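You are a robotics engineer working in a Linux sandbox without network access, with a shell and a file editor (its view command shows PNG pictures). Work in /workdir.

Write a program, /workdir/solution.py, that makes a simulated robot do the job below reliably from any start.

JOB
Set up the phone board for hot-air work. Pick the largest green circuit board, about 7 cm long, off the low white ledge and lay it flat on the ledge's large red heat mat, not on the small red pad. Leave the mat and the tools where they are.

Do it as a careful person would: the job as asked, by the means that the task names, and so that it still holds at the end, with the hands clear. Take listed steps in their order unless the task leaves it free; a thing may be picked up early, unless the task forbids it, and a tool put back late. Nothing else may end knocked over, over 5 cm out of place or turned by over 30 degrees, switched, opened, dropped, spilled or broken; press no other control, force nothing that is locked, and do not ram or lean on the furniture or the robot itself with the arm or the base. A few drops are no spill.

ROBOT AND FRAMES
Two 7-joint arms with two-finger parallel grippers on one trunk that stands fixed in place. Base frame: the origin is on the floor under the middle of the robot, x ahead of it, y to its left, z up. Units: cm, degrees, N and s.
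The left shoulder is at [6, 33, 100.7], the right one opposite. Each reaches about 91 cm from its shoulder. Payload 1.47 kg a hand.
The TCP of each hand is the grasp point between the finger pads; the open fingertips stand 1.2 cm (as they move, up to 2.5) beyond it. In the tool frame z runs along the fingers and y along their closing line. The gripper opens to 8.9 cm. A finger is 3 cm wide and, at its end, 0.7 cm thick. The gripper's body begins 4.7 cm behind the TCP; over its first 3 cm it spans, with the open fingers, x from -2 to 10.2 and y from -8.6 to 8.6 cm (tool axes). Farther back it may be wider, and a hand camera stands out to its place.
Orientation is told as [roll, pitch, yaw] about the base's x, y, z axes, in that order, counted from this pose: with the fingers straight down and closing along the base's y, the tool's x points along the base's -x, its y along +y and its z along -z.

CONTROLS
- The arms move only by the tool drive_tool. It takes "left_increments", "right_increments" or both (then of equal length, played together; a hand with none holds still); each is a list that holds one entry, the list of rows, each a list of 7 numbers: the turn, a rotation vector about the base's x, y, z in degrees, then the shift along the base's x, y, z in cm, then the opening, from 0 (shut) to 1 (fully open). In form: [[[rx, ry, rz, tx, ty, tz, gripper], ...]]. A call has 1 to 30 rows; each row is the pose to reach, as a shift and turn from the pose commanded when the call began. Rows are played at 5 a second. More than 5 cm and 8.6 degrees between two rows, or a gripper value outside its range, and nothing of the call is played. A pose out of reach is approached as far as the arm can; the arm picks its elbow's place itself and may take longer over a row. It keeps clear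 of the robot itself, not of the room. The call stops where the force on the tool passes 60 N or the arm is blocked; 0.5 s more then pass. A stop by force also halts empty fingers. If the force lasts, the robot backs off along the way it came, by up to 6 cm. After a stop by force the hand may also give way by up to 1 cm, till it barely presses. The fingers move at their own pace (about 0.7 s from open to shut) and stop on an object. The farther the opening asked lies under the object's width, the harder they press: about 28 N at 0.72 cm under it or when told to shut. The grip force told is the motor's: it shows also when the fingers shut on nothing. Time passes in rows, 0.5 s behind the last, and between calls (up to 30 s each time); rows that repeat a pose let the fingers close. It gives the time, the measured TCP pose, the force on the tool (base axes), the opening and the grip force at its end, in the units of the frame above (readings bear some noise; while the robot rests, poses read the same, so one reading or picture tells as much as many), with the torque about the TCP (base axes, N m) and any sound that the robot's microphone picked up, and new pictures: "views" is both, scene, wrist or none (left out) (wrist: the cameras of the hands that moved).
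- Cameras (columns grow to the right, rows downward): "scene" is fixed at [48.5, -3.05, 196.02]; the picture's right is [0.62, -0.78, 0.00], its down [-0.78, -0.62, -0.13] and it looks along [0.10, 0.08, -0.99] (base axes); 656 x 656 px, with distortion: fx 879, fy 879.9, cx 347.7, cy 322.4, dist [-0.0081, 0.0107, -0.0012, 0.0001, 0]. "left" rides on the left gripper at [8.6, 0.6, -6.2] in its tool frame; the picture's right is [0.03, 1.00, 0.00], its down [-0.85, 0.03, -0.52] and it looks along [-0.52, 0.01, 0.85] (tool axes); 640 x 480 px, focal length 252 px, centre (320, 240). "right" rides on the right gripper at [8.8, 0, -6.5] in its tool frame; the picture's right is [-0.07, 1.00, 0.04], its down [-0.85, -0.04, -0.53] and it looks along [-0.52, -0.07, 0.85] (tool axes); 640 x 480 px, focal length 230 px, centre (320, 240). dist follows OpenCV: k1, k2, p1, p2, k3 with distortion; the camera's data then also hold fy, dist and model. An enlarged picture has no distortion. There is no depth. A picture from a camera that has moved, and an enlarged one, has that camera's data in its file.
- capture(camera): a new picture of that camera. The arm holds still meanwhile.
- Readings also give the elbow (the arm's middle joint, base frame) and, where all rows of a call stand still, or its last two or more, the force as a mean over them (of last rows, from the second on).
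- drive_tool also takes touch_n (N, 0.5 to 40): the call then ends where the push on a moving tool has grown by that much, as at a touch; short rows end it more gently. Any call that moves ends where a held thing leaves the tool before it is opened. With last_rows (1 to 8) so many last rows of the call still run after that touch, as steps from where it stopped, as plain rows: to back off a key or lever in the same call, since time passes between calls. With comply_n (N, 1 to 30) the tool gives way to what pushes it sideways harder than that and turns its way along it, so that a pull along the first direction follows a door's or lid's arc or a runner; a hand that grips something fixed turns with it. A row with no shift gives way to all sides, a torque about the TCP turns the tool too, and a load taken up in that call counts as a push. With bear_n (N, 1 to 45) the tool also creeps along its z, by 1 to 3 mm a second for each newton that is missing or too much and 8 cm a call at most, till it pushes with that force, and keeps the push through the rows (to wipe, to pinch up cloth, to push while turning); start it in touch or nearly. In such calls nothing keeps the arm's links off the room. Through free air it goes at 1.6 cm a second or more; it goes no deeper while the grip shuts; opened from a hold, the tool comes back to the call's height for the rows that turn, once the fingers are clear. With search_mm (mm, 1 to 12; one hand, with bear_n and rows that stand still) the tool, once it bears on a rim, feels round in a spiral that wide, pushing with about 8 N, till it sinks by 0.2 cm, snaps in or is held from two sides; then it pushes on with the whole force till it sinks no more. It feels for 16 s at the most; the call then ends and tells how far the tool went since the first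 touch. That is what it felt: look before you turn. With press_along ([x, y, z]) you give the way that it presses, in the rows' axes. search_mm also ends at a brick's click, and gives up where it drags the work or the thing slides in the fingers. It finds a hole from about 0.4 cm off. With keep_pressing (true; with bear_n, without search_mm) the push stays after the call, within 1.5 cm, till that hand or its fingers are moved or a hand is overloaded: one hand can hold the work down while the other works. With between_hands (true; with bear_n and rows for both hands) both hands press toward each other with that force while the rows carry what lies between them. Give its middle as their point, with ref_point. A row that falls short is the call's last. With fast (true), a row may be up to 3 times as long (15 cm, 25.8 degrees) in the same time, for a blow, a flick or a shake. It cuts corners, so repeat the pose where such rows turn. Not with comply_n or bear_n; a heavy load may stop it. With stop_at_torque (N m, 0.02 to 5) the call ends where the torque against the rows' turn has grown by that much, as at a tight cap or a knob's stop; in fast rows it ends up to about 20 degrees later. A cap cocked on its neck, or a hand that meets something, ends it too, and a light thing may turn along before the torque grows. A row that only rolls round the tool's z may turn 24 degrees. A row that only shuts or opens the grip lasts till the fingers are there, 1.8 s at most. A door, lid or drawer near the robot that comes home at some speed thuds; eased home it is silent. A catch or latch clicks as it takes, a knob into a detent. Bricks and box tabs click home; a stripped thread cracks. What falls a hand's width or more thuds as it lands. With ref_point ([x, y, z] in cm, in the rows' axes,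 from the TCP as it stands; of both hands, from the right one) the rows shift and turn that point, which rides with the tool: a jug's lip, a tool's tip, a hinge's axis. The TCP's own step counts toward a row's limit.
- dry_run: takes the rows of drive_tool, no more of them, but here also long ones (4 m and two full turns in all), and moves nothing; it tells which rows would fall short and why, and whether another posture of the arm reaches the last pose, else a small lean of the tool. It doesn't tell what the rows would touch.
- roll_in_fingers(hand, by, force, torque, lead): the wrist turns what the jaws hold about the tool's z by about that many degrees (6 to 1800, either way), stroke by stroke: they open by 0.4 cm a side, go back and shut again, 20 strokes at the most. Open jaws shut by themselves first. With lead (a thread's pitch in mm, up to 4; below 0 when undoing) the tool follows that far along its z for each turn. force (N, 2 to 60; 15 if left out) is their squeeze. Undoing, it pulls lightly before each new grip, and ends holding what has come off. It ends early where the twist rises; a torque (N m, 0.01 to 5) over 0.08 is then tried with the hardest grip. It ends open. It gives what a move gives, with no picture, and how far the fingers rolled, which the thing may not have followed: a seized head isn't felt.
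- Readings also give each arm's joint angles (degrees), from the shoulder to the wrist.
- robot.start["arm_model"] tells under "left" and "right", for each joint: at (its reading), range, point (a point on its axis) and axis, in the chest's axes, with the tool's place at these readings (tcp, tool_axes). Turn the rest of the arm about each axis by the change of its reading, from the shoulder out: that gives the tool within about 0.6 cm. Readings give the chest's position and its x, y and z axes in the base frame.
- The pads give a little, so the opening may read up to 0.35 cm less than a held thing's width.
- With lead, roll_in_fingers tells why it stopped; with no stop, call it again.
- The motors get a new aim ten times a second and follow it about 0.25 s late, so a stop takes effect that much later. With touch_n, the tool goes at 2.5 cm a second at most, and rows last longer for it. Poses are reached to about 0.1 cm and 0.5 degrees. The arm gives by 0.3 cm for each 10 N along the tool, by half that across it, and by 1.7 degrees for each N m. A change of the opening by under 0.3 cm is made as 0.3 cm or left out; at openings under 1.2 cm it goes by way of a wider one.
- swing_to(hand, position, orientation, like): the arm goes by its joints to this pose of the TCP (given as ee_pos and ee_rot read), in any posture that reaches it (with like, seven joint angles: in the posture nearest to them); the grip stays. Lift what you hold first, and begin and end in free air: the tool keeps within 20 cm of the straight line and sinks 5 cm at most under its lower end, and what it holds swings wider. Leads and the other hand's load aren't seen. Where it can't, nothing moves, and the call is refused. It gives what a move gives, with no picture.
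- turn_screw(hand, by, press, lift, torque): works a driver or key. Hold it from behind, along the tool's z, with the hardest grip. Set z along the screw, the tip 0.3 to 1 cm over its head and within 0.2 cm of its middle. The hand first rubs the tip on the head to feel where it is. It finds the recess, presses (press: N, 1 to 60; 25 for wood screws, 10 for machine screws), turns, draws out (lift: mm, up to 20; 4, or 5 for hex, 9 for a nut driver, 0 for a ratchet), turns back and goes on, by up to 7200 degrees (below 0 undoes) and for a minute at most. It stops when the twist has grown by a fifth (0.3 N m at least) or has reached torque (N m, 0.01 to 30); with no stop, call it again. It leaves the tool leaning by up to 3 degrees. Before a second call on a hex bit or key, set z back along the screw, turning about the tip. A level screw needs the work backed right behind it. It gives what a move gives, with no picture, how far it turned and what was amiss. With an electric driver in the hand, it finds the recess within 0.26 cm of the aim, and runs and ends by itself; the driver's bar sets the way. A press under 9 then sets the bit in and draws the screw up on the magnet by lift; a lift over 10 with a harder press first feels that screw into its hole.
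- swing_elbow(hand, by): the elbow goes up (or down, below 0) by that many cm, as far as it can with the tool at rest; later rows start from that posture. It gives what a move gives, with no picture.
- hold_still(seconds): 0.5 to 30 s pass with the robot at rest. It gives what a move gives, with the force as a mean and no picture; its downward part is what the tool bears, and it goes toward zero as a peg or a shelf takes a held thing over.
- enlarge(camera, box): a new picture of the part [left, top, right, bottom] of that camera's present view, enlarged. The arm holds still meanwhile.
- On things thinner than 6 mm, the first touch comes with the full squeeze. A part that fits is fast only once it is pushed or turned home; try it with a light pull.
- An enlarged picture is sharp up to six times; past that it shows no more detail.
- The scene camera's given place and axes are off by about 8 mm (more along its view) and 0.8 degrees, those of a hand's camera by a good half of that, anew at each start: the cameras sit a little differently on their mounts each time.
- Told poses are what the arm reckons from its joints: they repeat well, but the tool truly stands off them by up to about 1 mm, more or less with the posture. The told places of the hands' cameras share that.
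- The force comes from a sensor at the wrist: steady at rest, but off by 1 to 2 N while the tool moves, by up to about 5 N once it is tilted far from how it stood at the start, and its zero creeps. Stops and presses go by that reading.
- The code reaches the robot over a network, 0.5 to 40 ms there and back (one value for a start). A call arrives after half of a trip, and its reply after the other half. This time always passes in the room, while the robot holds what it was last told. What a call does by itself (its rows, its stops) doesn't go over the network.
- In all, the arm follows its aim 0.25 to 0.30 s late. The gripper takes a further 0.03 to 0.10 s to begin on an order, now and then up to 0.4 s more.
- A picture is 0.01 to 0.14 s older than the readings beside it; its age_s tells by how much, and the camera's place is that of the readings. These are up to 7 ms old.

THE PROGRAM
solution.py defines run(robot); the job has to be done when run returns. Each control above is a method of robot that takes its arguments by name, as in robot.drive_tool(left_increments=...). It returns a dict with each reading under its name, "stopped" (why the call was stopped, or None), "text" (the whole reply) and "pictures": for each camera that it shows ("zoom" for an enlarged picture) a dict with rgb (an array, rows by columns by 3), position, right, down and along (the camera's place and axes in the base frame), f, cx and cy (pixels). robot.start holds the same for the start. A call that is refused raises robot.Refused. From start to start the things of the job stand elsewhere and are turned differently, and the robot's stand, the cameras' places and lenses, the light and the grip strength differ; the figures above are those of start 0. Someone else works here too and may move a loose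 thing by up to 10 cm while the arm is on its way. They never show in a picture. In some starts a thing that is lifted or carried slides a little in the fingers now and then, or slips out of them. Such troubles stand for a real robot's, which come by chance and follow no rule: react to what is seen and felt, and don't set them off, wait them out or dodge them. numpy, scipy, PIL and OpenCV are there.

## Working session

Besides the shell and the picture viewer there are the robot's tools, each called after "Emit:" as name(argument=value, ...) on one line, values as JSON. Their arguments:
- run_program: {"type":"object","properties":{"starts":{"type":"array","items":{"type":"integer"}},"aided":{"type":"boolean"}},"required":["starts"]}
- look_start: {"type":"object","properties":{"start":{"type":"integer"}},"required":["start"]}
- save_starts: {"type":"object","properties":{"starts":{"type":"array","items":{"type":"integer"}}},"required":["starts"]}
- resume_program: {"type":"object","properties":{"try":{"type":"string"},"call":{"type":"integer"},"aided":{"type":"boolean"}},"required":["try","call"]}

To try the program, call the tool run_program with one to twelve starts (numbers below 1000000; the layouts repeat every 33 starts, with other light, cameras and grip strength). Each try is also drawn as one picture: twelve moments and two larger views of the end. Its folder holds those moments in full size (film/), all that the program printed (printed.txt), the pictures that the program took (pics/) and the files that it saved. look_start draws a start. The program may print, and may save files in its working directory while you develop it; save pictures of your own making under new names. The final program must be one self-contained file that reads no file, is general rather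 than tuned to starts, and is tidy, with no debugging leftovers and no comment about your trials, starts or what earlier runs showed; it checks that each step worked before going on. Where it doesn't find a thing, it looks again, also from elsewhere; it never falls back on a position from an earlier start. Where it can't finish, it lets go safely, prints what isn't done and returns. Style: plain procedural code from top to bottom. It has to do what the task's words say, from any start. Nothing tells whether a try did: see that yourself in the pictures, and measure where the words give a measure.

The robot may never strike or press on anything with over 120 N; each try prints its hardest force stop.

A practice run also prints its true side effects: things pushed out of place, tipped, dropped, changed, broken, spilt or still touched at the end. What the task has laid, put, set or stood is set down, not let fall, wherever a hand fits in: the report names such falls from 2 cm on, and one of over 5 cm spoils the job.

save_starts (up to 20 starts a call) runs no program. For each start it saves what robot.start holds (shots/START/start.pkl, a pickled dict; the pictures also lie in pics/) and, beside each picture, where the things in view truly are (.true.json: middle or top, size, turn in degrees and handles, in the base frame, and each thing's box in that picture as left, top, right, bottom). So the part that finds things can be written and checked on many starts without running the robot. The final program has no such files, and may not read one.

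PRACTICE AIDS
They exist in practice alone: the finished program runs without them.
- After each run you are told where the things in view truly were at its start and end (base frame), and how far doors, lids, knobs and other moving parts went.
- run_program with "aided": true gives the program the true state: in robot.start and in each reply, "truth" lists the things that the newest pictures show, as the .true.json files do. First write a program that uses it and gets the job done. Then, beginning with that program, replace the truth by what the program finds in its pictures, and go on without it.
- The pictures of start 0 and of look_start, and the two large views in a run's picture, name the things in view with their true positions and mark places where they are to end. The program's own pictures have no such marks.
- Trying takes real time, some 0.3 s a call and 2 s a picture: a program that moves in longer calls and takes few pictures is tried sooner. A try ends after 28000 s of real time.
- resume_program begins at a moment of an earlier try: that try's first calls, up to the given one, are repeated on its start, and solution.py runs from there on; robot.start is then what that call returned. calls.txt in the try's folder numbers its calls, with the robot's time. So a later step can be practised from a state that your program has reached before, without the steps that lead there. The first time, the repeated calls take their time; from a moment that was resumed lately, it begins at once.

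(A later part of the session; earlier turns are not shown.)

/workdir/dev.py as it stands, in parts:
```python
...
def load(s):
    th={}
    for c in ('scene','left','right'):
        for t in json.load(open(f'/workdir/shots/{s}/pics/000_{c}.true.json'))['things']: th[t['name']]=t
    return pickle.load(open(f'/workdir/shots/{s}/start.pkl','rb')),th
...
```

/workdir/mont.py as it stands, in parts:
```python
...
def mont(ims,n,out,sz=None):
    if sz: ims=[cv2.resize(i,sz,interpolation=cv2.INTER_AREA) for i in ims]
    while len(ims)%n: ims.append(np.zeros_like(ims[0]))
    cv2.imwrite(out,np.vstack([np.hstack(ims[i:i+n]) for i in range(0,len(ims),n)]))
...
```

```bash
cd /workdir; for d in $(ls -d runs/* | tail -6); do echo $d; grep '^#' $d/printed.txt | cut -c1-200; done
```

```text
runs/009_start10
# left None [ 4.1 25.  17.   0.  20. ] 0.3 elbow [-30.  34.  41.] [-15.4, 59.2, 62.1, 54.6, 119.4, -71.2, -145.5]
# right None [  4.1 -25.   17.    0.   20. ] 0.4 elbow [-43. -33.  53.] [-0.3, 23.4, 11.6, 100.7, -12.2, 37.4, 16.0]
# lean 44 err 0.1 -0.2 1 bear 5 4.25:4.25/1 4.20:4.13/6 lift 6 5 6 7 6
# lean 50 err 0.2 -0.3 -3 bear 5 4.15:4.25/0 4.10:4.08/0! 4.10:4.13/1 4.05:4.08/1 4.00:4.01/0 lift 0 LOST
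# lean 44 err 1.0 0.1 -3 bear 3 4.15:4.20/0! 4.15:4.13/0 4.10:4.03/0 4.05:4.08/0 4.00:4.01/1 lift 0 LOST
# lean 37 err 1.1 0.2 -1 bear 5 4.10:4.08/0! 4.10:4.13/7 lift 6 7 7 7 6
# lean 37 err 1.1 0.1 2 bear 3 4.25:4.15/4 lift 4 4 4 4 3
# lean 37 err 0.8 -0.3 3 bear 2 4.20:4.25/0 4.15:4.15/0 4.10:4.08/0 4.05:4.13/0! 4.05:4.03/0 lift 0 LOST
# lean 50 err 0.5 0.2 -0 bear 5 4.25:4.03/6 lift 0 LOST
# lean 30 err 1.0 -0.2 3 bear 2 4.15:4.08/6 lift 6 6 6 5 6
runs/009_start18
# left None [ 4.1 25.  17.   0.  20. ] 0.3 elbow [-40.  33.  58.] [21.5, -8.8, -18.1, 140.9, -12.7, 28.3, 19.1]
# right None [  4.1 -25.   17.    0.   20. ] 0.1 elbow [-41. -33.  57.] [4.5, 4.5, 11.2, 126.4, -8.3, 29.6, 16.2]
# slide 3 0.28 None [-2.9 -0. ] [-2.6  0.1  0. ] 0.0
# slide 6 0.28 None [-2.7  0. ] [-2.7 -0.   0. ] 0.0
# lean 30 err 0.9 -0.3 -1 bear 3 4.20:4.12/6 lift 5 6 6 6 5
# lean 37 err -0.6 -0.4 -4 bear 2 4.10:4.19/3 lift 3 3 2 3 3
# lean 24 err 0.5 -0.1 -3 bear 3 4.25:4.15/5 lift 6 5 5 5 5
# lean 44 err -0.9 0.0 4 bear 3 4.10:4.19/2 4.05:4.03/0! 4.05:4.09/0 4.00:4.03/0 3.95:3.97/1 lift 0 LOST
# lean 44 err -0.2 -0.0 -3 bear 5 4.25:4.28/0 4.20:4.28/1 4.15:4.15/7 lift 7 7 8 6 6
# lean 24 err -0.6 0.2 1 bear 3 4.10:4.12/7 lift 7 6 7 6 6
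# lean 30 err -0.7 0.1 3 bear 3 4.25:4.15/5 lift 4 5 4 4 4
# lean 50 err -0.2 0.2 -1 bear 5 4.15:4.19/5 lift 4 4 4 4 4
runs/009_start19
# left None [ 4.1 25.  17.   0.  20. ] 0.2 elbow [-41.  32.  57.] [10.2, 6.5, 3.1, 124.1, -7.0, 29.7, 14.9]
# right None [  4.1 -25.   17.    0.   20. ] 0.2 elbow [-41. -33.  58.] [51.5, -2.2, -46.2, 133.5, -10.3, 28.7, 17.4]
# lean 16 err -0.1 -0.4 -3 bear 2 4.20:4.21/0 4.15:4.12/0 4.10:4.00/0 4.05:4.03/0 4.00:4.00/0 lift 0 LOST
# lean 16 err -1.2 -0.2 0 bear 3 4.15:4.09/7 lift 6 6 6 7 6
# lean 30 err 0.2 -0.1 1 bear 3 4.25:4.23/1 4.20:4.09/10 lift 9 10 10 10 10
# lean 30 err -0.7 -0.1 3 bear 5 4.25:4.35/0 4.20:4.21/0 4.15:4.03/7 lift 0 LOST
# lean 50 err -1.1 0.1 -4 bear 3 4.10:4.12/0! 4.10:4.09/0 4.05:4.03/1 4.00:3.97/0 3.95:3.92/0 lift 0 LOST
# lean 37 err -0.7 0.1 -4 bear 3 4.15:4.09/7 lift 7 0 LOST
# lean 37 err 0.4 0.1 3 bear 5 4.20:4.09/7! 4.20:4.12/6 lift 0 LOST
# lean 24 err -0.1 0.1 2 bear 3 4.15:4.12/6 lift 6 6 6 5 6
runs/009_start3
# left None [ 4.5 22.6 17.  20.  20. ] 0.2 elbow [-39.  33.  58.] [15.2, -17.1, 9.8, 147.5, -17.0, 34.8, 51.5]
# right None [  6.6 -19.7  17.  -50.   20. ] 0.3 elbow [-32. -34.  58.] [20.3, -18.7, 2.2, 146.0, -24.6, 51.2, 94.0]
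# slide 3 0.01 None [-2.9 -0.1] [ 1.1 -5.7  0. ] 0.0
# slide 6 0.01 None [-2.8 -0. ] [-0.   0.1  0. ] -1.0
# lean 30 err -1.1 -0.3 -4 bear 5 4.15:4.44/2 4.10:4.32/1 4.05:4.24/2 4.00:4.24/0 3.95:4.12/1 lift 0 LOST
# lean 30 err -1.1 0.0 -4 bear 2 4.20:4.32/0 4.15:4.32/0 4.10:4.20/0 4.05:4.15/0 4.00:4.12/0 lift 0 LOST
# lean 16 err -0.4 -0.1 3 bear 3 4.10:4.37/0 4.05:4.24/1 4.00:4.20/0 3.95:4.15/1 3.90:4.12/0 lift 0 LOST
# lean 30 err 1.0 0.2 -2 bear 2 4.25:4.44/0 4.20:4.39/0 4.15:4.32/0 4.10:4.28/0 4.05:4.24/1 lift 0 LOST
# lean 24 err -0.2 -0.4 -1 bear 2 4.15:4.39/0 4.10:4.24/0 4.05:4.24/0 4.00:4.15/0 3.95:4.15/1 lift 0 LOST
# lean 44 err 0.5 -0.1 -3 bear 2 4.10:4.15/0 4.05:4.12/1 4.00:3.96/0 3.95:4.00/1 3.90:3.92/1 lift 0 LOST
# lean 44 err 0.6 -0.2 0 bear 3 4.10:4.28/1 4.05:4.15/0 4.00:4.00/1 3.95:4.00/0 3.90:3.92/1 lift 0 LOST
# lean 16 err -0.3 -0.2 2 bear 5 4.25:4.56/1 4.20:4.49/2 4.15:4.44/1 4.10:4.39/1 4.05:4.37/1 lift 0 LOST
runs/009_start7
# left None [  8.6  31.5  17.  -70.   20. ] 0.1 elbow [-31.  22.  57.] [-45.8, -26.6, -26.1, 149.1, 10.1, 58.2, -102.7]
# right None [  4.1 -25.   17.    0.   20. ] 0.3 elbow [-45. -28.  49.] [44.1, 34.6, 1.3, 82.8, -2.6, 42.9, 4.7]
# slide 3 -0.01 None [-2.8 -0. ] [7.9 2.  0. ] 0.0
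# slide 6 -0.03 None [-2.6 -0. ] [0. 0. 0.] 0.0
# lean 44 err 0.3 -0.3 1 bear 5 4.20:4.25/0 4.15:4.16/0 4.10:4.07/0 4.05:4.07/0 4.00:4.00/0 lift 0 LOST
# lean 30 err 0.9 0.1 -4 bear 3 4.25:4.31/1 4.20:4.20/1 4.15:4.20/1 4.10:4.20/1 4.05:4.05/2 lift 0 LOST
# lean 16 err 1.0 0.1 -0 bear 5 4.25:4.20/0 4.20:4.20/0 4.15:4.11/0 4.10:4.11/0 4.05:4.00/0 lift 0 LOST
# lean 16 err 0.1 0.2 -2 bear 2 4.10:4.07/0 4.05:4.05/1 4.00:3.96/0 3.95:4.00/0 3.90:3.92/1 lift 0 LOST
# lean 30 err -1.1 0.0 -3 bear 5 4.20:4.20/0 4.15:4.20/0 4.10:4.11/0 4.05:4.05/0 4.00:4.05/0 lift 0 LOST
# lean 16 err -0.7 0.3 -1 bear 5 4.10:4.07/0 4.05:4.07/0 4.00:4.05/1 3.95:3.92/0 3.90:3.96/0 lift 0 LOST
# lean 30 err -0.5 -0.2 3 bear 3 4.25:4.29/0 4.20:4.25/0 4.15:4.16/2 4.10:4.11/0 4.05:4.11/1 lift 0 LOST
# lean 16 err 0.7 -0.4 3 bear 2 4.15:4.25/1 4.10:4.16/1 4.05:4.11/0 4.00:4.05/1 3.95:3.96/0 lift 0 LOST
runs/009_start8
# left None [ 4.1 25.  17.   0.  20. ] 0.3 elbow [-41.  32.  58.] [-5.7, -3.6, 15.8, 135.7, -5.6, 28.4, 14.8]
# right None [  4.1 -25.   17.    0.   20. ] 0.2 elbow [-41. -30.  58.] [-41.4, -5.7, 51.5, 135.9, 1.7, 28.1, 9.2]
# slide 3 0.06 None [-3.1  0. ] [-4.5  6.   0. ] 0.0
# lean 44 err -0.5 -0.4 1 bear 2 4.15:4.19/2 4.10:4.16/2 4.05:4.16/3! 4.05:4.09/0! 4.05:4.09/0 lift 0 LOST
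# lean 50 err 0.7 -0.4 -4 bear 3 4.25:4.25/1 4.20:4.25/1 4.15:4.25/1 4.10:4.12/1! 4.10:4.09/0 lift 0 LOST
# lean 30 err -0.9 0.0 -3 bear 2 4.20:4.19/0 4.15:4.12/7 lift 6 6 6 6 6
# lean 37 err -1.1 0.1 2 bear 2 4.20:4.19/0 4.15:4.12/6 lift 6 6 0 LOST
# lean 50 err 0.9 -0.4 2 bear 2 4.20:4.25/0 4.15:4.12/0 4.10:4.12/0 4.05:4.03/0 4.00:4.03/0 lift 0 LOST
# lean 44 err 0.1 -0.4 -4 bear 2 4.10:4.12/0 4.05:4.00/0 4.00:4.00/0 3.95:3.92/0 3.90:3.92/0 lift 0 LOST
# lean 16 err -0.5 0.2 3 bear 2 4.10:4.16/2 4.05:4.16/3 4.00:4.03/0! 4.00:3.96/0 3.95:4.00/0 lift 0 LOST
# lean 24 err -0.6 0.1 0 bear 5 4.10:4.09/7 lift 6 6 6 6 6
```

```bash
cd /workdir && ls && cat src/1_head.py src/2_motion.py src/3_see.py
```

```text
base.py
dev.py
exp.py
g1.py
m1.png
m2.png
mont.py
pics
runs
shots
sol.py
solution.py
src
start0
t1.py
t2.py
t3.py
tab.py
"""Lay the largest circuit board of the white ledge flat on the large red heat mat.

The board's rim is about a millimetre thick. Upright pads ride over it and a hard
squeeze springs it out, so the hand leans, bears on the ledge with the low corners
of its pads, and pinches the long edges lightly.

A hand's stance is (a, b, height, heading, lean): where those corners are, which way
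the fingers point over the ledge, and how far they lean from upright. The ledge's frame
has a running in from the front edge, b along it to the left, and height above its top.
Lengths are in cm, angles in degrees, forces in N.
"""
from types import SimpleNamespace

import cv2
import numpy as np
from scipy import ndimage, optimize
from scipy.spatial.transform import Rotation

HANDS = ("left", "right")
OTHER = {"left": "right", "right": "left"}
SIDE = {"left": 1, "right": -1}

FINGERS_DOWN = np.diag([-1.0, 1.0, -1.0])
FULL_OPEN = 8.89
CORNER = np.array([-1.5, 0.0, 2.35])  # the pads' low corners in a pinch, tool axes
ARM_REACH = 64.9                      # shoulder to wrist
WRIST_BACK, WRIST_ASIDE = 24.7, 7.6   # the wrist from the TCP

LEDGE_GUESS = 72.5                    # only aims the first look; the height is measured
BENCH_LIP = (3.0, 5.5)                # underside and top of the bench over the ledge
BOARD_WIDTH = 4.3


class GiveUp(Exception):
    """The job can't go on."""


# ---------------------------------------------------------------- geometry

def about_z(degrees):
    return Rotation.from_euler("z", degrees, degrees=True).as_matrix()


def wrap(degrees):
    return (degrees + 180.0) % 360.0 - 180.0


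def tip_beyond(opening):
    """How far the fingertips stand beyond the TCP: they swing on 5.5 cm links."""
    return np.sqrt(5.5 ** 2 - (opening / 2 - 0.9) ** 2) - 3.0


def to_base(job, points):
    return np.asarray(points, float) @ about_z(job.turn).T + job.origin


def to_ledge(job, points):
    return (np.asarray(points, float) - job.origin) @ about_z(job.turn)


def hand_axes(heading, lean):
    """Tool axes of a leaning hand, with its camera on the high side."""
    return Rotation.from_euler("yz", [lean, heading + 180], degrees=True).as_matrix() @ FINGERS_DOWN


def tool_pose(job, hand):
    turn = Rotation.from_euler("xyz", job.read[hand + "_ee_rot"], degrees=True)
    return np.array(job.read[hand + "_ee_pos"]), turn.as_matrix() @ FINGERS_DOWN


def stance_pose(job, stance):
    axes = hand_axes(stance[3] + job.turn, stance[4])
    return to_base(job, stance[:3]) - axes @ CORNER, axes


def stance_now(job, hand):
    place, axes = tool_pose(job, hand)
    heading = np.degrees(np.arctan2(axes[0, 1], -axes[1, 1]))
    lean = np.degrees(np.arctan2(axes[2, 0], -axes[2, 2]))
    return np.array([*to_ledge(job, place + axes @ CORNER), wrap(heading - job.turn), lean])


def shoulder(job, hand):
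    point = np.array(job.read["arm_model"][hand]["point"][0])
    return to_ledge(job, job.read["chest position"] + point @ np.array(job.read["chest axes"]))


def bearing(job, hand, a, b):
    """The heading that points straight away from the hand's shoulder."""
    root = shoulder(job, hand)
    return np.degrees(np.arctan2(b - root[1], a - root[0]))


def spare_reach(job, hand, points, heading, lean):
    """How much farther the arm could stretch, with the pads' corners at these points."""
    axes = hand_axes(heading, lean)
    span = np.asarray(points) - axes @ (CORNER + [0, 0, WRIST_BACK]) - shoulder(job, hand)
    across = np.linalg.norm(span @ axes[:, :2], axis=-1)
    return ARM_REACH - np.hypot(span @ axes[:, 2], across - WRIST_ASIDE)


# ---------------------------------------------------------------- motion

def drive(job, hand, rows, **options):
    """Play rows with one hand; gives why they were stopped, or None."""
    rows = [[float(v) for v in row[:6]] + [float(np.clip(row[6] / FULL_OPEN, 0, 1))] for row in rows]
    reply = job.robot.drive_tool(**{hand + "_increments": [rows]}, **options)
    job.read.update(reply)
    return reply["stopped"]


def row_to(job, hand, stance):
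    place, axes = tool_pose(job, hand)
    goal, goal_axes = stance_pose(job, stance)
    return [*Rotation.from_matrix(goal_axes @ axes.T).as_rotvec(degrees=True), *(goal - place)]


def move(job, hand, stances, opening, step=3.0, **options):
    """Go through these stances in straight lines; gives why it was stopped, or None."""
    path = [stance_now(job, hand)]
    for stance in stances:
        change = np.asarray(stance) - path[-1]
        count = max(np.linalg.norm(change[:3]), np.linalg.norm(change[3:]) / 2.3, 0.01) / step
        path += list(np.linspace(path[-1], stance, int(np.ceil(count)) + 1)[1:])
    for first in range(1, len(path), 29):
        rows = [row_to(job, hand, stance) + [opening] for stance in path[first:first + 29]]
        stopped = drive(job, hand, rows + rows[-1:], **options)
        if stopped:
            return stopped
    return None


def ready_hand(job, hand):
    """Raise the hand and bring its last joint to the middle: the camera then faces outward."""
    model = job.read["arm_model"][hand]
    rise = max(0.0, job.origin[2] + 24 - tool_pose(job, hand)[0][2])
    spin = -model["at"][6] * np.sign(model["axis"][6][2])
    rows = [[0, 0, 0, 0, 0, rise * k / 5, FULL_OPEN] for k in range(1, 6)]
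    rows += [[0, 0, spin * k / 24, 0, 0, rise, FULL_OPEN] for k in range(1, 25)]
    if drive(job, hand, rows):
        raise GiveUp("the %s hand can't turn its camera to the ledge" % hand)


# ---------------------------------------------------------------- pictures

def project(picture, points):
    """Pixels of base frame points; what lies behind the camera falls outside."""
    ray = points - picture["position"]
    depth = np.maximum(ray @ picture["along"], 1e-3)
    x = np.clip(ray @ picture["right"] / depth, -3, 3)
    y = np.clip(ray @ picture["down"] / depth, -3, 3)
    k1, k2, p1, p2, k3 = picture.get("dist", np.zeros(5))
    r = np.minimum(x * x + y * y, 1.0)
    gain = 1 + r * (k1 + r * (k2 + r * k3))
    column = x * gain + 2 * p1 * x * y + p2 * (r + 2 * x * x)
    row = y * gain + p1 * (r + 2 * y * y) + 2 * p2 * x * y
    return np.stack([picture["f"] * column + picture["cx"] - 0.5,
                     picture.get("fy", picture["f"]) * row + picture["cy"] - 0.5], -1)


def sample(image, pixels):
    return cv2.remap(image.astype(np.float32), pixels.astype(np.float32), None, cv2.INTER_LINEAR)


def shot_of(job, hand, picture):
    """A hand camera's picture, with how that hand stood."""
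    place, axes = tool_pose(job, hand)
    return dict(picture, hand=hand, tcp=place, axes=axes, opening=job.read[hand + "_gripper_width"])


def take_shot(job, hand):
    return shot_of(job, hand, job.robot.capture(camera=hand)["pictures"][hand])


def camera_offset(shots):
    """How far a hand camera truly sits from its told place, from where it sees its fingers."""
    y, z = FULL_OPEN / 2, tip_beyond(FULL_OPEN)
    edges = [((1.6, y + 0.68, z - 0.6), (1.6, y + 0.68, z - 2.2), (0, 1, 0)),
             ((1.1, y, z - 0.15), (-1.1, y, z - 0.15), (0, -1, 0)),
             ((-1.5, y, z - 0.6), (-1.5, y, z - 3.0), (0, -1, 0)),
             ((1.5, y + 0.15, z - 0.08), (1.5, y + 0.55, z - 0.08), (0.7, 0, 0.7))]
    outside, inside = (np.vstack([(np.linspace(p, q, 8) + off * np.array(normal)) * [1, side, 1]
                                  for p, q, normal in edges for side in (1, -1)])
                       for off in (0.08, -0.08))
    offset = np.zeros(3)
    for step, count in ((0.1, 14), (0.02, 5)):
        trials = offset + step * (np.indices((2 * count + 1,) * 3).reshape(3, -1).T - count)
        contrast = 0
        for shot in shots:
            light = np.log(cv2.GaussianBlur(shot["rgb"].max(2).astype(np.float32), (0, 0), 0.7) + 60)
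            for sign, points in ((1, outside), (-1, inside)):
                points = shot["tcp"] + (points - trials[:, None]) @ shot["axes"].T
                contrast = contrast + sign * sample(light, project(shot, points)).mean(1)
        offset = trials[np.argmax(contrast)]
    return offset


def box_points(x, y, z, spacing):
    """A lattice of points through the box with these extents."""
    lines = [np.linspace(low, high, int(np.ceil(abs(high - low) / spacing)) + 1) for low, high in (x, y, z)]
    return np.stack(np.meshgrid(*lines), -1).reshape(-1, 3)


def hand_boxes(opening):
    """The gripper as boxes in tool axes: its body, then each side's finger and links."""
    y, z = opening / 2, tip_beyond(opening)
    half = [((-1.6, 1.6), (y, y + 0.7), (z - 4.2, z)),
            ((-0.9, 0.9), (y, y + 1.6), (z - 4.7, z - 1.0)),
            ((-1.4, 1.4), (y, y + 2.4), (z - 5.6, z - 4.2)),
            ((-1.4, 1.4), (2.0, y + 3.5), (z - 6.6, z - 5.6)),
            ((-1.0, 1.0), (2.0, 5.7 + 0.7 * y), (-8.5, z - 6.6))]
    boxes = [((-2.4, 2.4), (-5.3, 5.3), (-8.0, -4.7))]
    return boxes + [(xs, (side * ys[0], side * ys[1]), zs) for xs, ys, zs in half for side in (1, -1)]


def unhidden(shot):
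    """The part of a picture that its own hand leaves open."""
    clear = np.ones(shot["rgb"].shape[:2], np.uint8)
    if "hand" in shot:
        for box in hand_boxes(shot["opening"]):
            pixels = project(shot, shot["tcp"] + box_points(*box, 2.0) @ shot["axes"].T)
            cv2.fillConvexPoly(clear, cv2.convexHull(np.round(pixels).astype(np.int32)), 0)
    return cv2.erode(clear, np.ones((7, 7), np.uint8))


def top_view(job, shot, points):
    """The colours that a picture shows at a grid of ledge points, and where it shows any."""
    if "hand" in shot:
        shot = dict(shot, position=shot["position"] + shot["axes"] @ job.offset[shot["hand"]])
    pixels = project(shot, to_base(job, points))
    return sample(shot["rgb"], pixels), sample(unhidden(shot), pixels) > 0.99


def grid(a, b, height=0.0):
    return np.stack(np.broadcast_arrays(a[:, None], b[None, :], height), -1)


def pale(colour, seen):
    """Where a top view is white, whatever the light's strength and cast."""
    least, most = colour.min(-1), colour.max(-1)
    plain = seen & (least > 0.68 * most)
    if not plain.any():
        return plain
    return plain & (least > 0.55 * np.percentile(least[plain], 90))


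# ---------------------------------------------------------------- the ledge

def fit_front_edge(job, shots, turns, shift, cell):
    """Set the ledge's frame on the line where the white top begins, seen from the robot."""
    reach = shift + 14 + 32 * np.sin(np.radians(turns.max()))
    wide = 34 + (shift + 14) * np.sin(np.radians(turns.max())) * 2
    points = grid(np.arange(-reach, reach, cell), np.arange(-wide, wide, 0.5))
    views = [top_view(job, shot, points) for shot in shots]
    weight = sum(seen for _, seen in views).ravel()
    white = sum(pale(*view) for view in views).ravel()
    flat = to_base(job, points).reshape(-1, 3)
    distance = np.linalg.norm(job.origin[:2])
    lines = distance + np.arange(-shift, shift, cell)
    bins = distance + np.arange(-shift - 14, shift + 14, cell)
    beyond = bins[:-1] + cell / 2 - lines[:, None]
    edge = np.sign(beyond) * cell * ((abs(beyond) < 4 * cell) / (4 * cell) + (abs(beyond) < 12) / 12)
    best = (-1.0, 0.0, 0.0)
    for turn in job.turn + turns:
        a, b = (flat @ about_z(turn))[:, :2].T
        near = abs(b) < 32
        share = np.histogram(a, bins, weights=white * near)[0] / (np.histogram(a, bins, weights=weight * near)[0] + 10)
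        score = edge @ share
        best = max(best, (score.max(), turn, lines[score.argmax()]))
    job.turn = best[1]
    job.origin = about_z(job.turn) @ [best[2], 0, job.origin[2]]
    return best[0]
```

```bash
cd /workdir && cat exp.py dev.py mont.py; ls runs | tail -20
```

```text
import pickle
def look_stance(job, hand, a, b, height):
    root = shoulder(job, hand)
    best = (np.inf, None)
    for nearer in np.arange(0, 0.5, 0.03):
        for lean in (20, 30, 40):
            for heading in range(-80, 81, 10):
                point = np.array([a, b, height]) + nearer * (root - [a, b, 0]) * [1, 1, 0]
                point -= hand_axes(heading, lean) @ ([9.0, 0.0, -6.3] - CORNER) * [1, 1, 0]
                cost = 1000 * nearer + 2 * lean + abs(heading)
                if 3 < spare_reach(job, hand, point, heading, lean) < 36 and cost < best[0]:
                    best = (cost, np.array([*point, heading, lean]))
    return best[1]
def touch_down(job, hand, stance, opening, held=False):
    move(job, hand, [stance*[1,1,0,1,1]+[0,0,.7,0,0]], opening, step=.6, touch_n=4)
    st=move(job, hand, [stance*[1,1,0,1,1]+[0,0,-1,0,0]], opening, step=.2, touch_n=3)
    now=stance_now(job,hand)
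    return now[2]+(CORNER[2]-tip_beyond(job.read[hand+'_gripper_width']))*np.cos(np.radians(now[4]))
def truth(r,n): return next((t for t in r['truth'] if t['name']==n),None)
def run(robot):
    st=robot.start
    job=SimpleNamespace(robot=robot,read=dict(st),turn=0.,origin=np.array([55.,0,LEDGE_GUESS]),offset={h:np.zeros(3) for h in HANDS})
    shots=[shot_of(job,h,st['pictures'][h]) for h in HANDS]
    fit_front_edge(job,shots+[st['pictures']['scene']],np.arange(-70,71,2.),30,.5)
    D=dict(start=st,turn=job.turn,origin=job.origin.copy(),shots=shots)
    for h in HANDS: ready_hand(job,h)
    for h in HANDS:
        s=look_stance(job,h,11,SIDE[h]*25,17); q=move(job,h,[s],FULL_OPEN); shots.append(take_shot(job,h))
        print('#',h,q,s.round(1),np.abs(stance_now(job,h)-s).max().round(1),'elbow',to_ledge(job,job.read[h+'_elbow']).round(0),job.read[h+'_joint angles'])
    b=truth(st,'donor board'); job.origin[2]=b['foot_top_z'][0]
    c=to_ledge(job,b['centre']); h='left' if job.turn>25 else 'right'
    if h=='left': move(job,'right',[look_stance(job,'right',-15,-60,22)],FULL_OPEN)
    def snap():
        r=robot.capture(camera=h); shots.append(dict(shot_of(job,h,r['pictures'][h]),truth=r['truth']))
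        b=truth(r,'donor board'); return to_ledge(job,b['centre']),b['yaw']-job.turn
    move(job,h,[look_stance(job,h,min(c[0],11),c[1],9)],FULL_OPEN); c,yaw=snap()
    rng=np.random.default_rng(int(st['left_ee_pos'][0]*100))
    for f in (3,6):
        if c[0]>9:
            s=np.array([min(c[0],13.3),c[1],3,np.clip(bearing(job,h,*c[:2]),-20,20),44])
            move(job,h,[s+[-5,0,5,0,0],s+[0,0,-1.5,0,0]],1.4); z=touch_down(job,h,s,1.4)
            q=drive(job,h,[[0,0,0,*about_z(job.turn)@[-.3*max(k,0),0,0],1.4] for k in range(-3,11)],bear_n=f,press_along=[0,0,-1])
            e=stance_now(job,h); move(job,h,[e+[0,0,1.5,0,0]],1.4); move(job,h,[e+[-3,0,7,0,0]],FULL_OPEN)
            c2,y2=snap(); print('# slide',f,round(z,2),q,(e-s)[:2].round(1),(c2-c).round(1),y2-yaw); c,yaw=c2,y2
    for i in range(8):
        lean=rng.choice([16,24,30,37,44,50]); ex=rng.uniform(-1.2,1.2); ey=rng.uniform(-.4,.4); eh=rng.uniform(-4,4); g=rng.choice([4.25,4.2,4.15,4.1]); bear=rng.choice([2,3,5])
        hd=(yaw+90)%180-90
        s=np.array([*(c+about_z(hd)@[ex,ey,0])[:2],2.5,hd+eh,lean]); w=6.0
        move(job,h,[s+[0,0,4,0,0],s],w)
        if i<3: snap()
        z=touch_down(job,h,s,w); out=['lean',lean,'err %.1f %.1f %.0f'%(ex,ey,eh),'bear',bear]
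        for k in range(5):
            ws=([5.6]*2+[5.25]*2 if k==0 else [])+[g+.7]*3+[g+.35]*3+[g]*4
            q=drive(job,h,[[0]*6+[x] for x in ws],bear_n=float(bear),press_along=[0,0,-1])
            f=job.read[h+'_grasp_force']
            out+=['%.2f:%.2f/%.0f%s'%(g,job.read[h+'_gripper_width'],f,'!' if q else '')]
            if q: continue
            if f>3: break
            if k<4: g-=.05
        move(job,h,[stance_now(job,h)+[0,0,1.2,0,0]],g,step=.4); out+=['lift',round(job.read[h+'_grasp_force'])]
        b0=to_ledge(job,truth(st,'precision screwdriver')['centre'])[1]-20
        hd=rng.uniform(-40,20)
        for db in (6,-6,6,0):
            if job.read[h+'_grasp_force']<1: break
            move(job,h,[[7,b0+db,1.2,hd,lean]],g,step=2); out+=[round(job.read[h+'_grasp_force'])]
        if job.read[h+'_grasp_force']>=1:
            if i<2: snap()
            touch_down(job,h,stance_now(job,h),g); drive(job,h,[[0]*6+[5.5]]*2)
        else: out+=['LOST']
        move(job,h,[stance_now(job,h)+[0,0,6,0,0]],6); c,yaw=snap()
        if i>1: shots.pop()
        print('#',*out)
    pickle.dump(D,open('data.pkl','wb'))
    print('\n'*3000)
import json,pickle,sys,glob,numpy as np,cv2
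def load(s):
    th={}
    for c in ('scene','left','right'):
        for t in json.load(open(f'/workdir/shots/{s}/pics/000_{c}.true.json'))['things']: th[t['name']]=t
    return pickle.load(open(f'/workdir/shots/{s}/start.pkl','rb')),th
def bench(th):
    w=th['precision screwdriver']; a=np.radians(w['yaw']+151)
    R=np.array([[np.cos(a),-np.sin(a)],[np.sin(a),np.cos(a)]])
    return np.array(w['centre'][:2])-R@[-27.6,4.65],R,w['foot_top_z'][0]
def project(p,P):
    d=np.asarray(P,float)-p['position']
    z=d@p['along']; x=d@p['right']/z; y=d@p['down']/z
    if 'dist' in p:
        k1,k2,p1,p2,k3=p['dist']; r=x*x+y*y; g=1+r*(k1+r*(k2+r*k3))
        x,y=x*g+2*p1*x*y+p2*(r+2*x*x),y*g+p1*(r+2*y*y)+2*p2*x*y
    return np.stack([p['f']*x+p['cx'],p.get('fy',p['f'])*y+p['cy']],-1)
def starts(): return sorted(int(p.split('/')[-1]) for p in glob.glob('/workdir/shots/*'))
import sys,cv2,numpy as np
def mont(ims,n,out,sz=None):
    if sz: ims=[cv2.resize(i,sz,interpolation=cv2.INTER_AREA) for i in ims]
    while len(ims)%n: ims.append(np.zeros_like(ims[0]))
    cv2.imwrite(out,np.vstack([np.hstack(ims[i:i+n]) for i in range(0,len(ims),n)]))
if __name__=='__main__':
    mont([cv2.imread(p) for p in sys.argv[3:]],int(sys.argv[2]),sys.argv[1])
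002_start0
003_start0
004_start0
005_start0
006_start0
007_start0
007_start2
008_start0
008_start2
009_start10
009_start18
009_start19
009_start3
009_start7
009_start8
```

```bash
cd /workdir && python mont.py m1.png 2 start0/pics/000_left.png start0/pics/000_right.png && ls runs/009_start7/pics runs/009_start3/pics && python - <<'E'
import pickle,cv2,numpy as np
from mont import mont
for s in (3,7,8,10,18,19):
    D=pickle.load(open(f'runs/009_start{s}/data.pkl','rb'))
    print(s,len(D['shots']),D['turn'],D['origin'])
ims=[]
for s in (3,7,18):
    D=pickle.load(open(f'runs/009_start{s}/data.pkl','rb'))
    ims+=[D['shots'][i]['rgb'][...,::-1].copy() for i in (2,3,4)]
mont(ims,3,'m2.png')
E
```

```text
runs/009_start3/pics:
000_left.json
000_left.png
000_right.json
000_right.png
000_scene.json
000_scene.png
006_left.json
006_left.png
009_right.json
009_right.png
011_right.json
011_right.png
020_right.json
020_right.png
029_right.json
029_right.png
031_right.json
031_right.png
045_right.json
045_right.png
047_right.json
047_right.png
061_right.json
061_right.png
063_right.json
063_right.png
077_right.json
077_right.png
091_right.json
091_right.png
104_right.json
104_right.png
117_right.json
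117_right.png
130_right.json
130_right.png
143_right.json
143_right.png

runs/009_start7/pics:
000_left.json
000_left.png
000_right.json
000_right.png
000_scene.json
000_scene.png
006_left.json
006_left.png
008_right.json
008_right.png
013_left.json
013_left.png
022_left.json
022_left.png
030_left.json
030_left.png
032_left.json
032_left.png
046_left.json
046_left.png
048_left.json
048_left.png
062_left.json
062_left.png
064_left.json
064_left.png
077_left.json
077_left.png
090_left.json
090_left.png
104_left.json
104_left.png
117_left.json
117_left.png
130_left.json
130_left.png
143_left.json
143_left.png
3 12 -6.0 [37.29457108 -3.91981737 72.5       ]
7 12 42.0 [35.67095162 32.11826911 72.5       ]
8 11 0.0 [50.   0.  72.5]
10 11 2.0 [63.96101293  2.23356779 72.5       ]
18 14 6.0 [50.72061666  5.33095163 72.5       ]
19 11 -4.0 [53.36967669 -3.73197135 72.5       ]
```

View /workdir/start0/pics/000_scene.png

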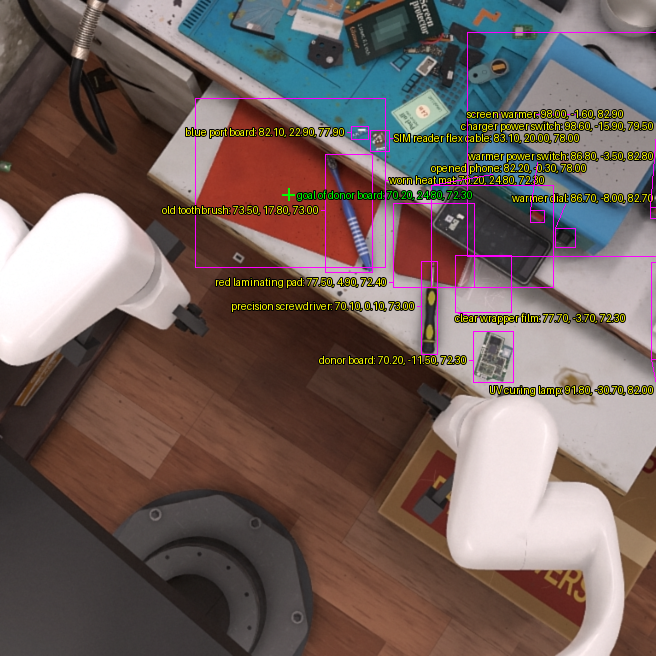

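View /workdir/m2.png

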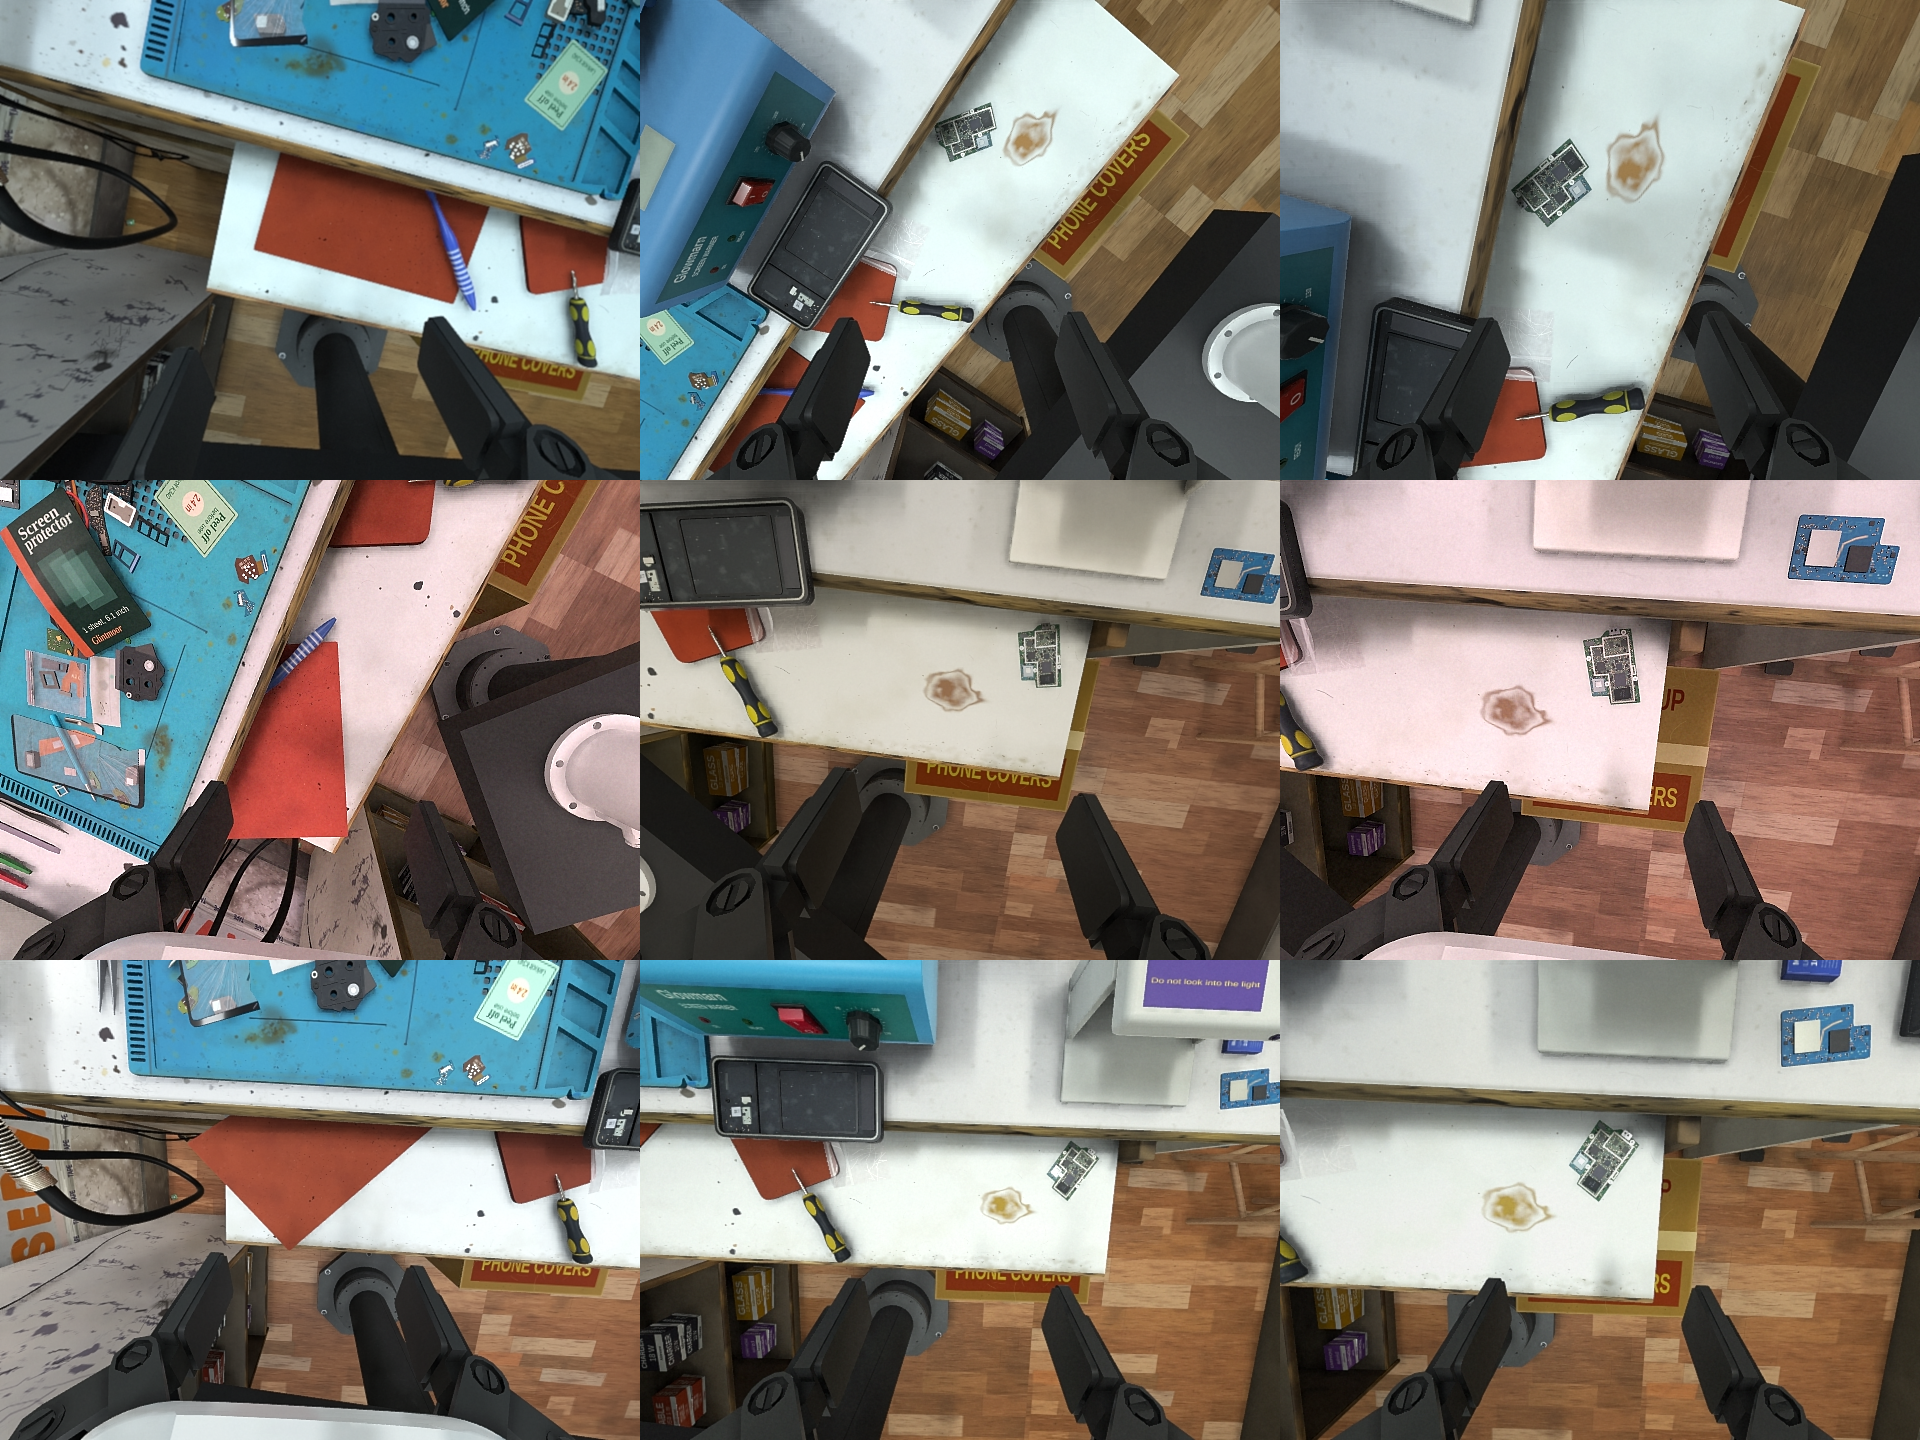

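```bash
cd /workdir && python - <<'E'
import pickle,cv2,numpy as np
from mont import mont
ims=[]
for s,idx in ((10,(2,3,5,6)),(19,(2,4,5,6)),(3,(5,6,7,8)),(8,(2,3,5,7))):
    D=pickle.load(open(f'runs/009_start{s}/data.pkl','rb'))
    ims+=[D['shots'][i]['rgb'][...,::-1].copy() for i in idx]
mont(ims,4,'m2.png',(480,360))
E
grep '#' runs/009_start10/printed.txt | head -3; cat runs/009_start10/calls.txt | head -12 | cut -c1-200
```

```text
# left None [ 4.1 25.  17.   0.  20. ] 0.3 elbow [-30.  34.  41.] [-15.4, 59.2, 62.1, 54.6, 119.4, -71.2, -145.5]
# right None [  4.1 -25.   17.    0.   20. ] 0.4 elbow [-43. -33.  53.] [-0.3, 23.4, 11.6, 100.7, -12.2, 37.4, 16.0]
# lean 44 err 0.1 -0.2 1 bear 5 4.25:4.25/1 4.20:4.13/6 lift 6 5 6 7 6
1 6.8 s drive_tool
2 13.2 s drive_tool
3 18.8 s drive_tool
4 18.8 s capture
5 23.0 s drive_tool
6 23.0 s capture
7 24.8 s drive_tool
8 24.8 s capture
9 26.8 s drive_tool
10 26.8 s capture
11 28.4 s drive_tool
12 30.2 s drive_tool
```

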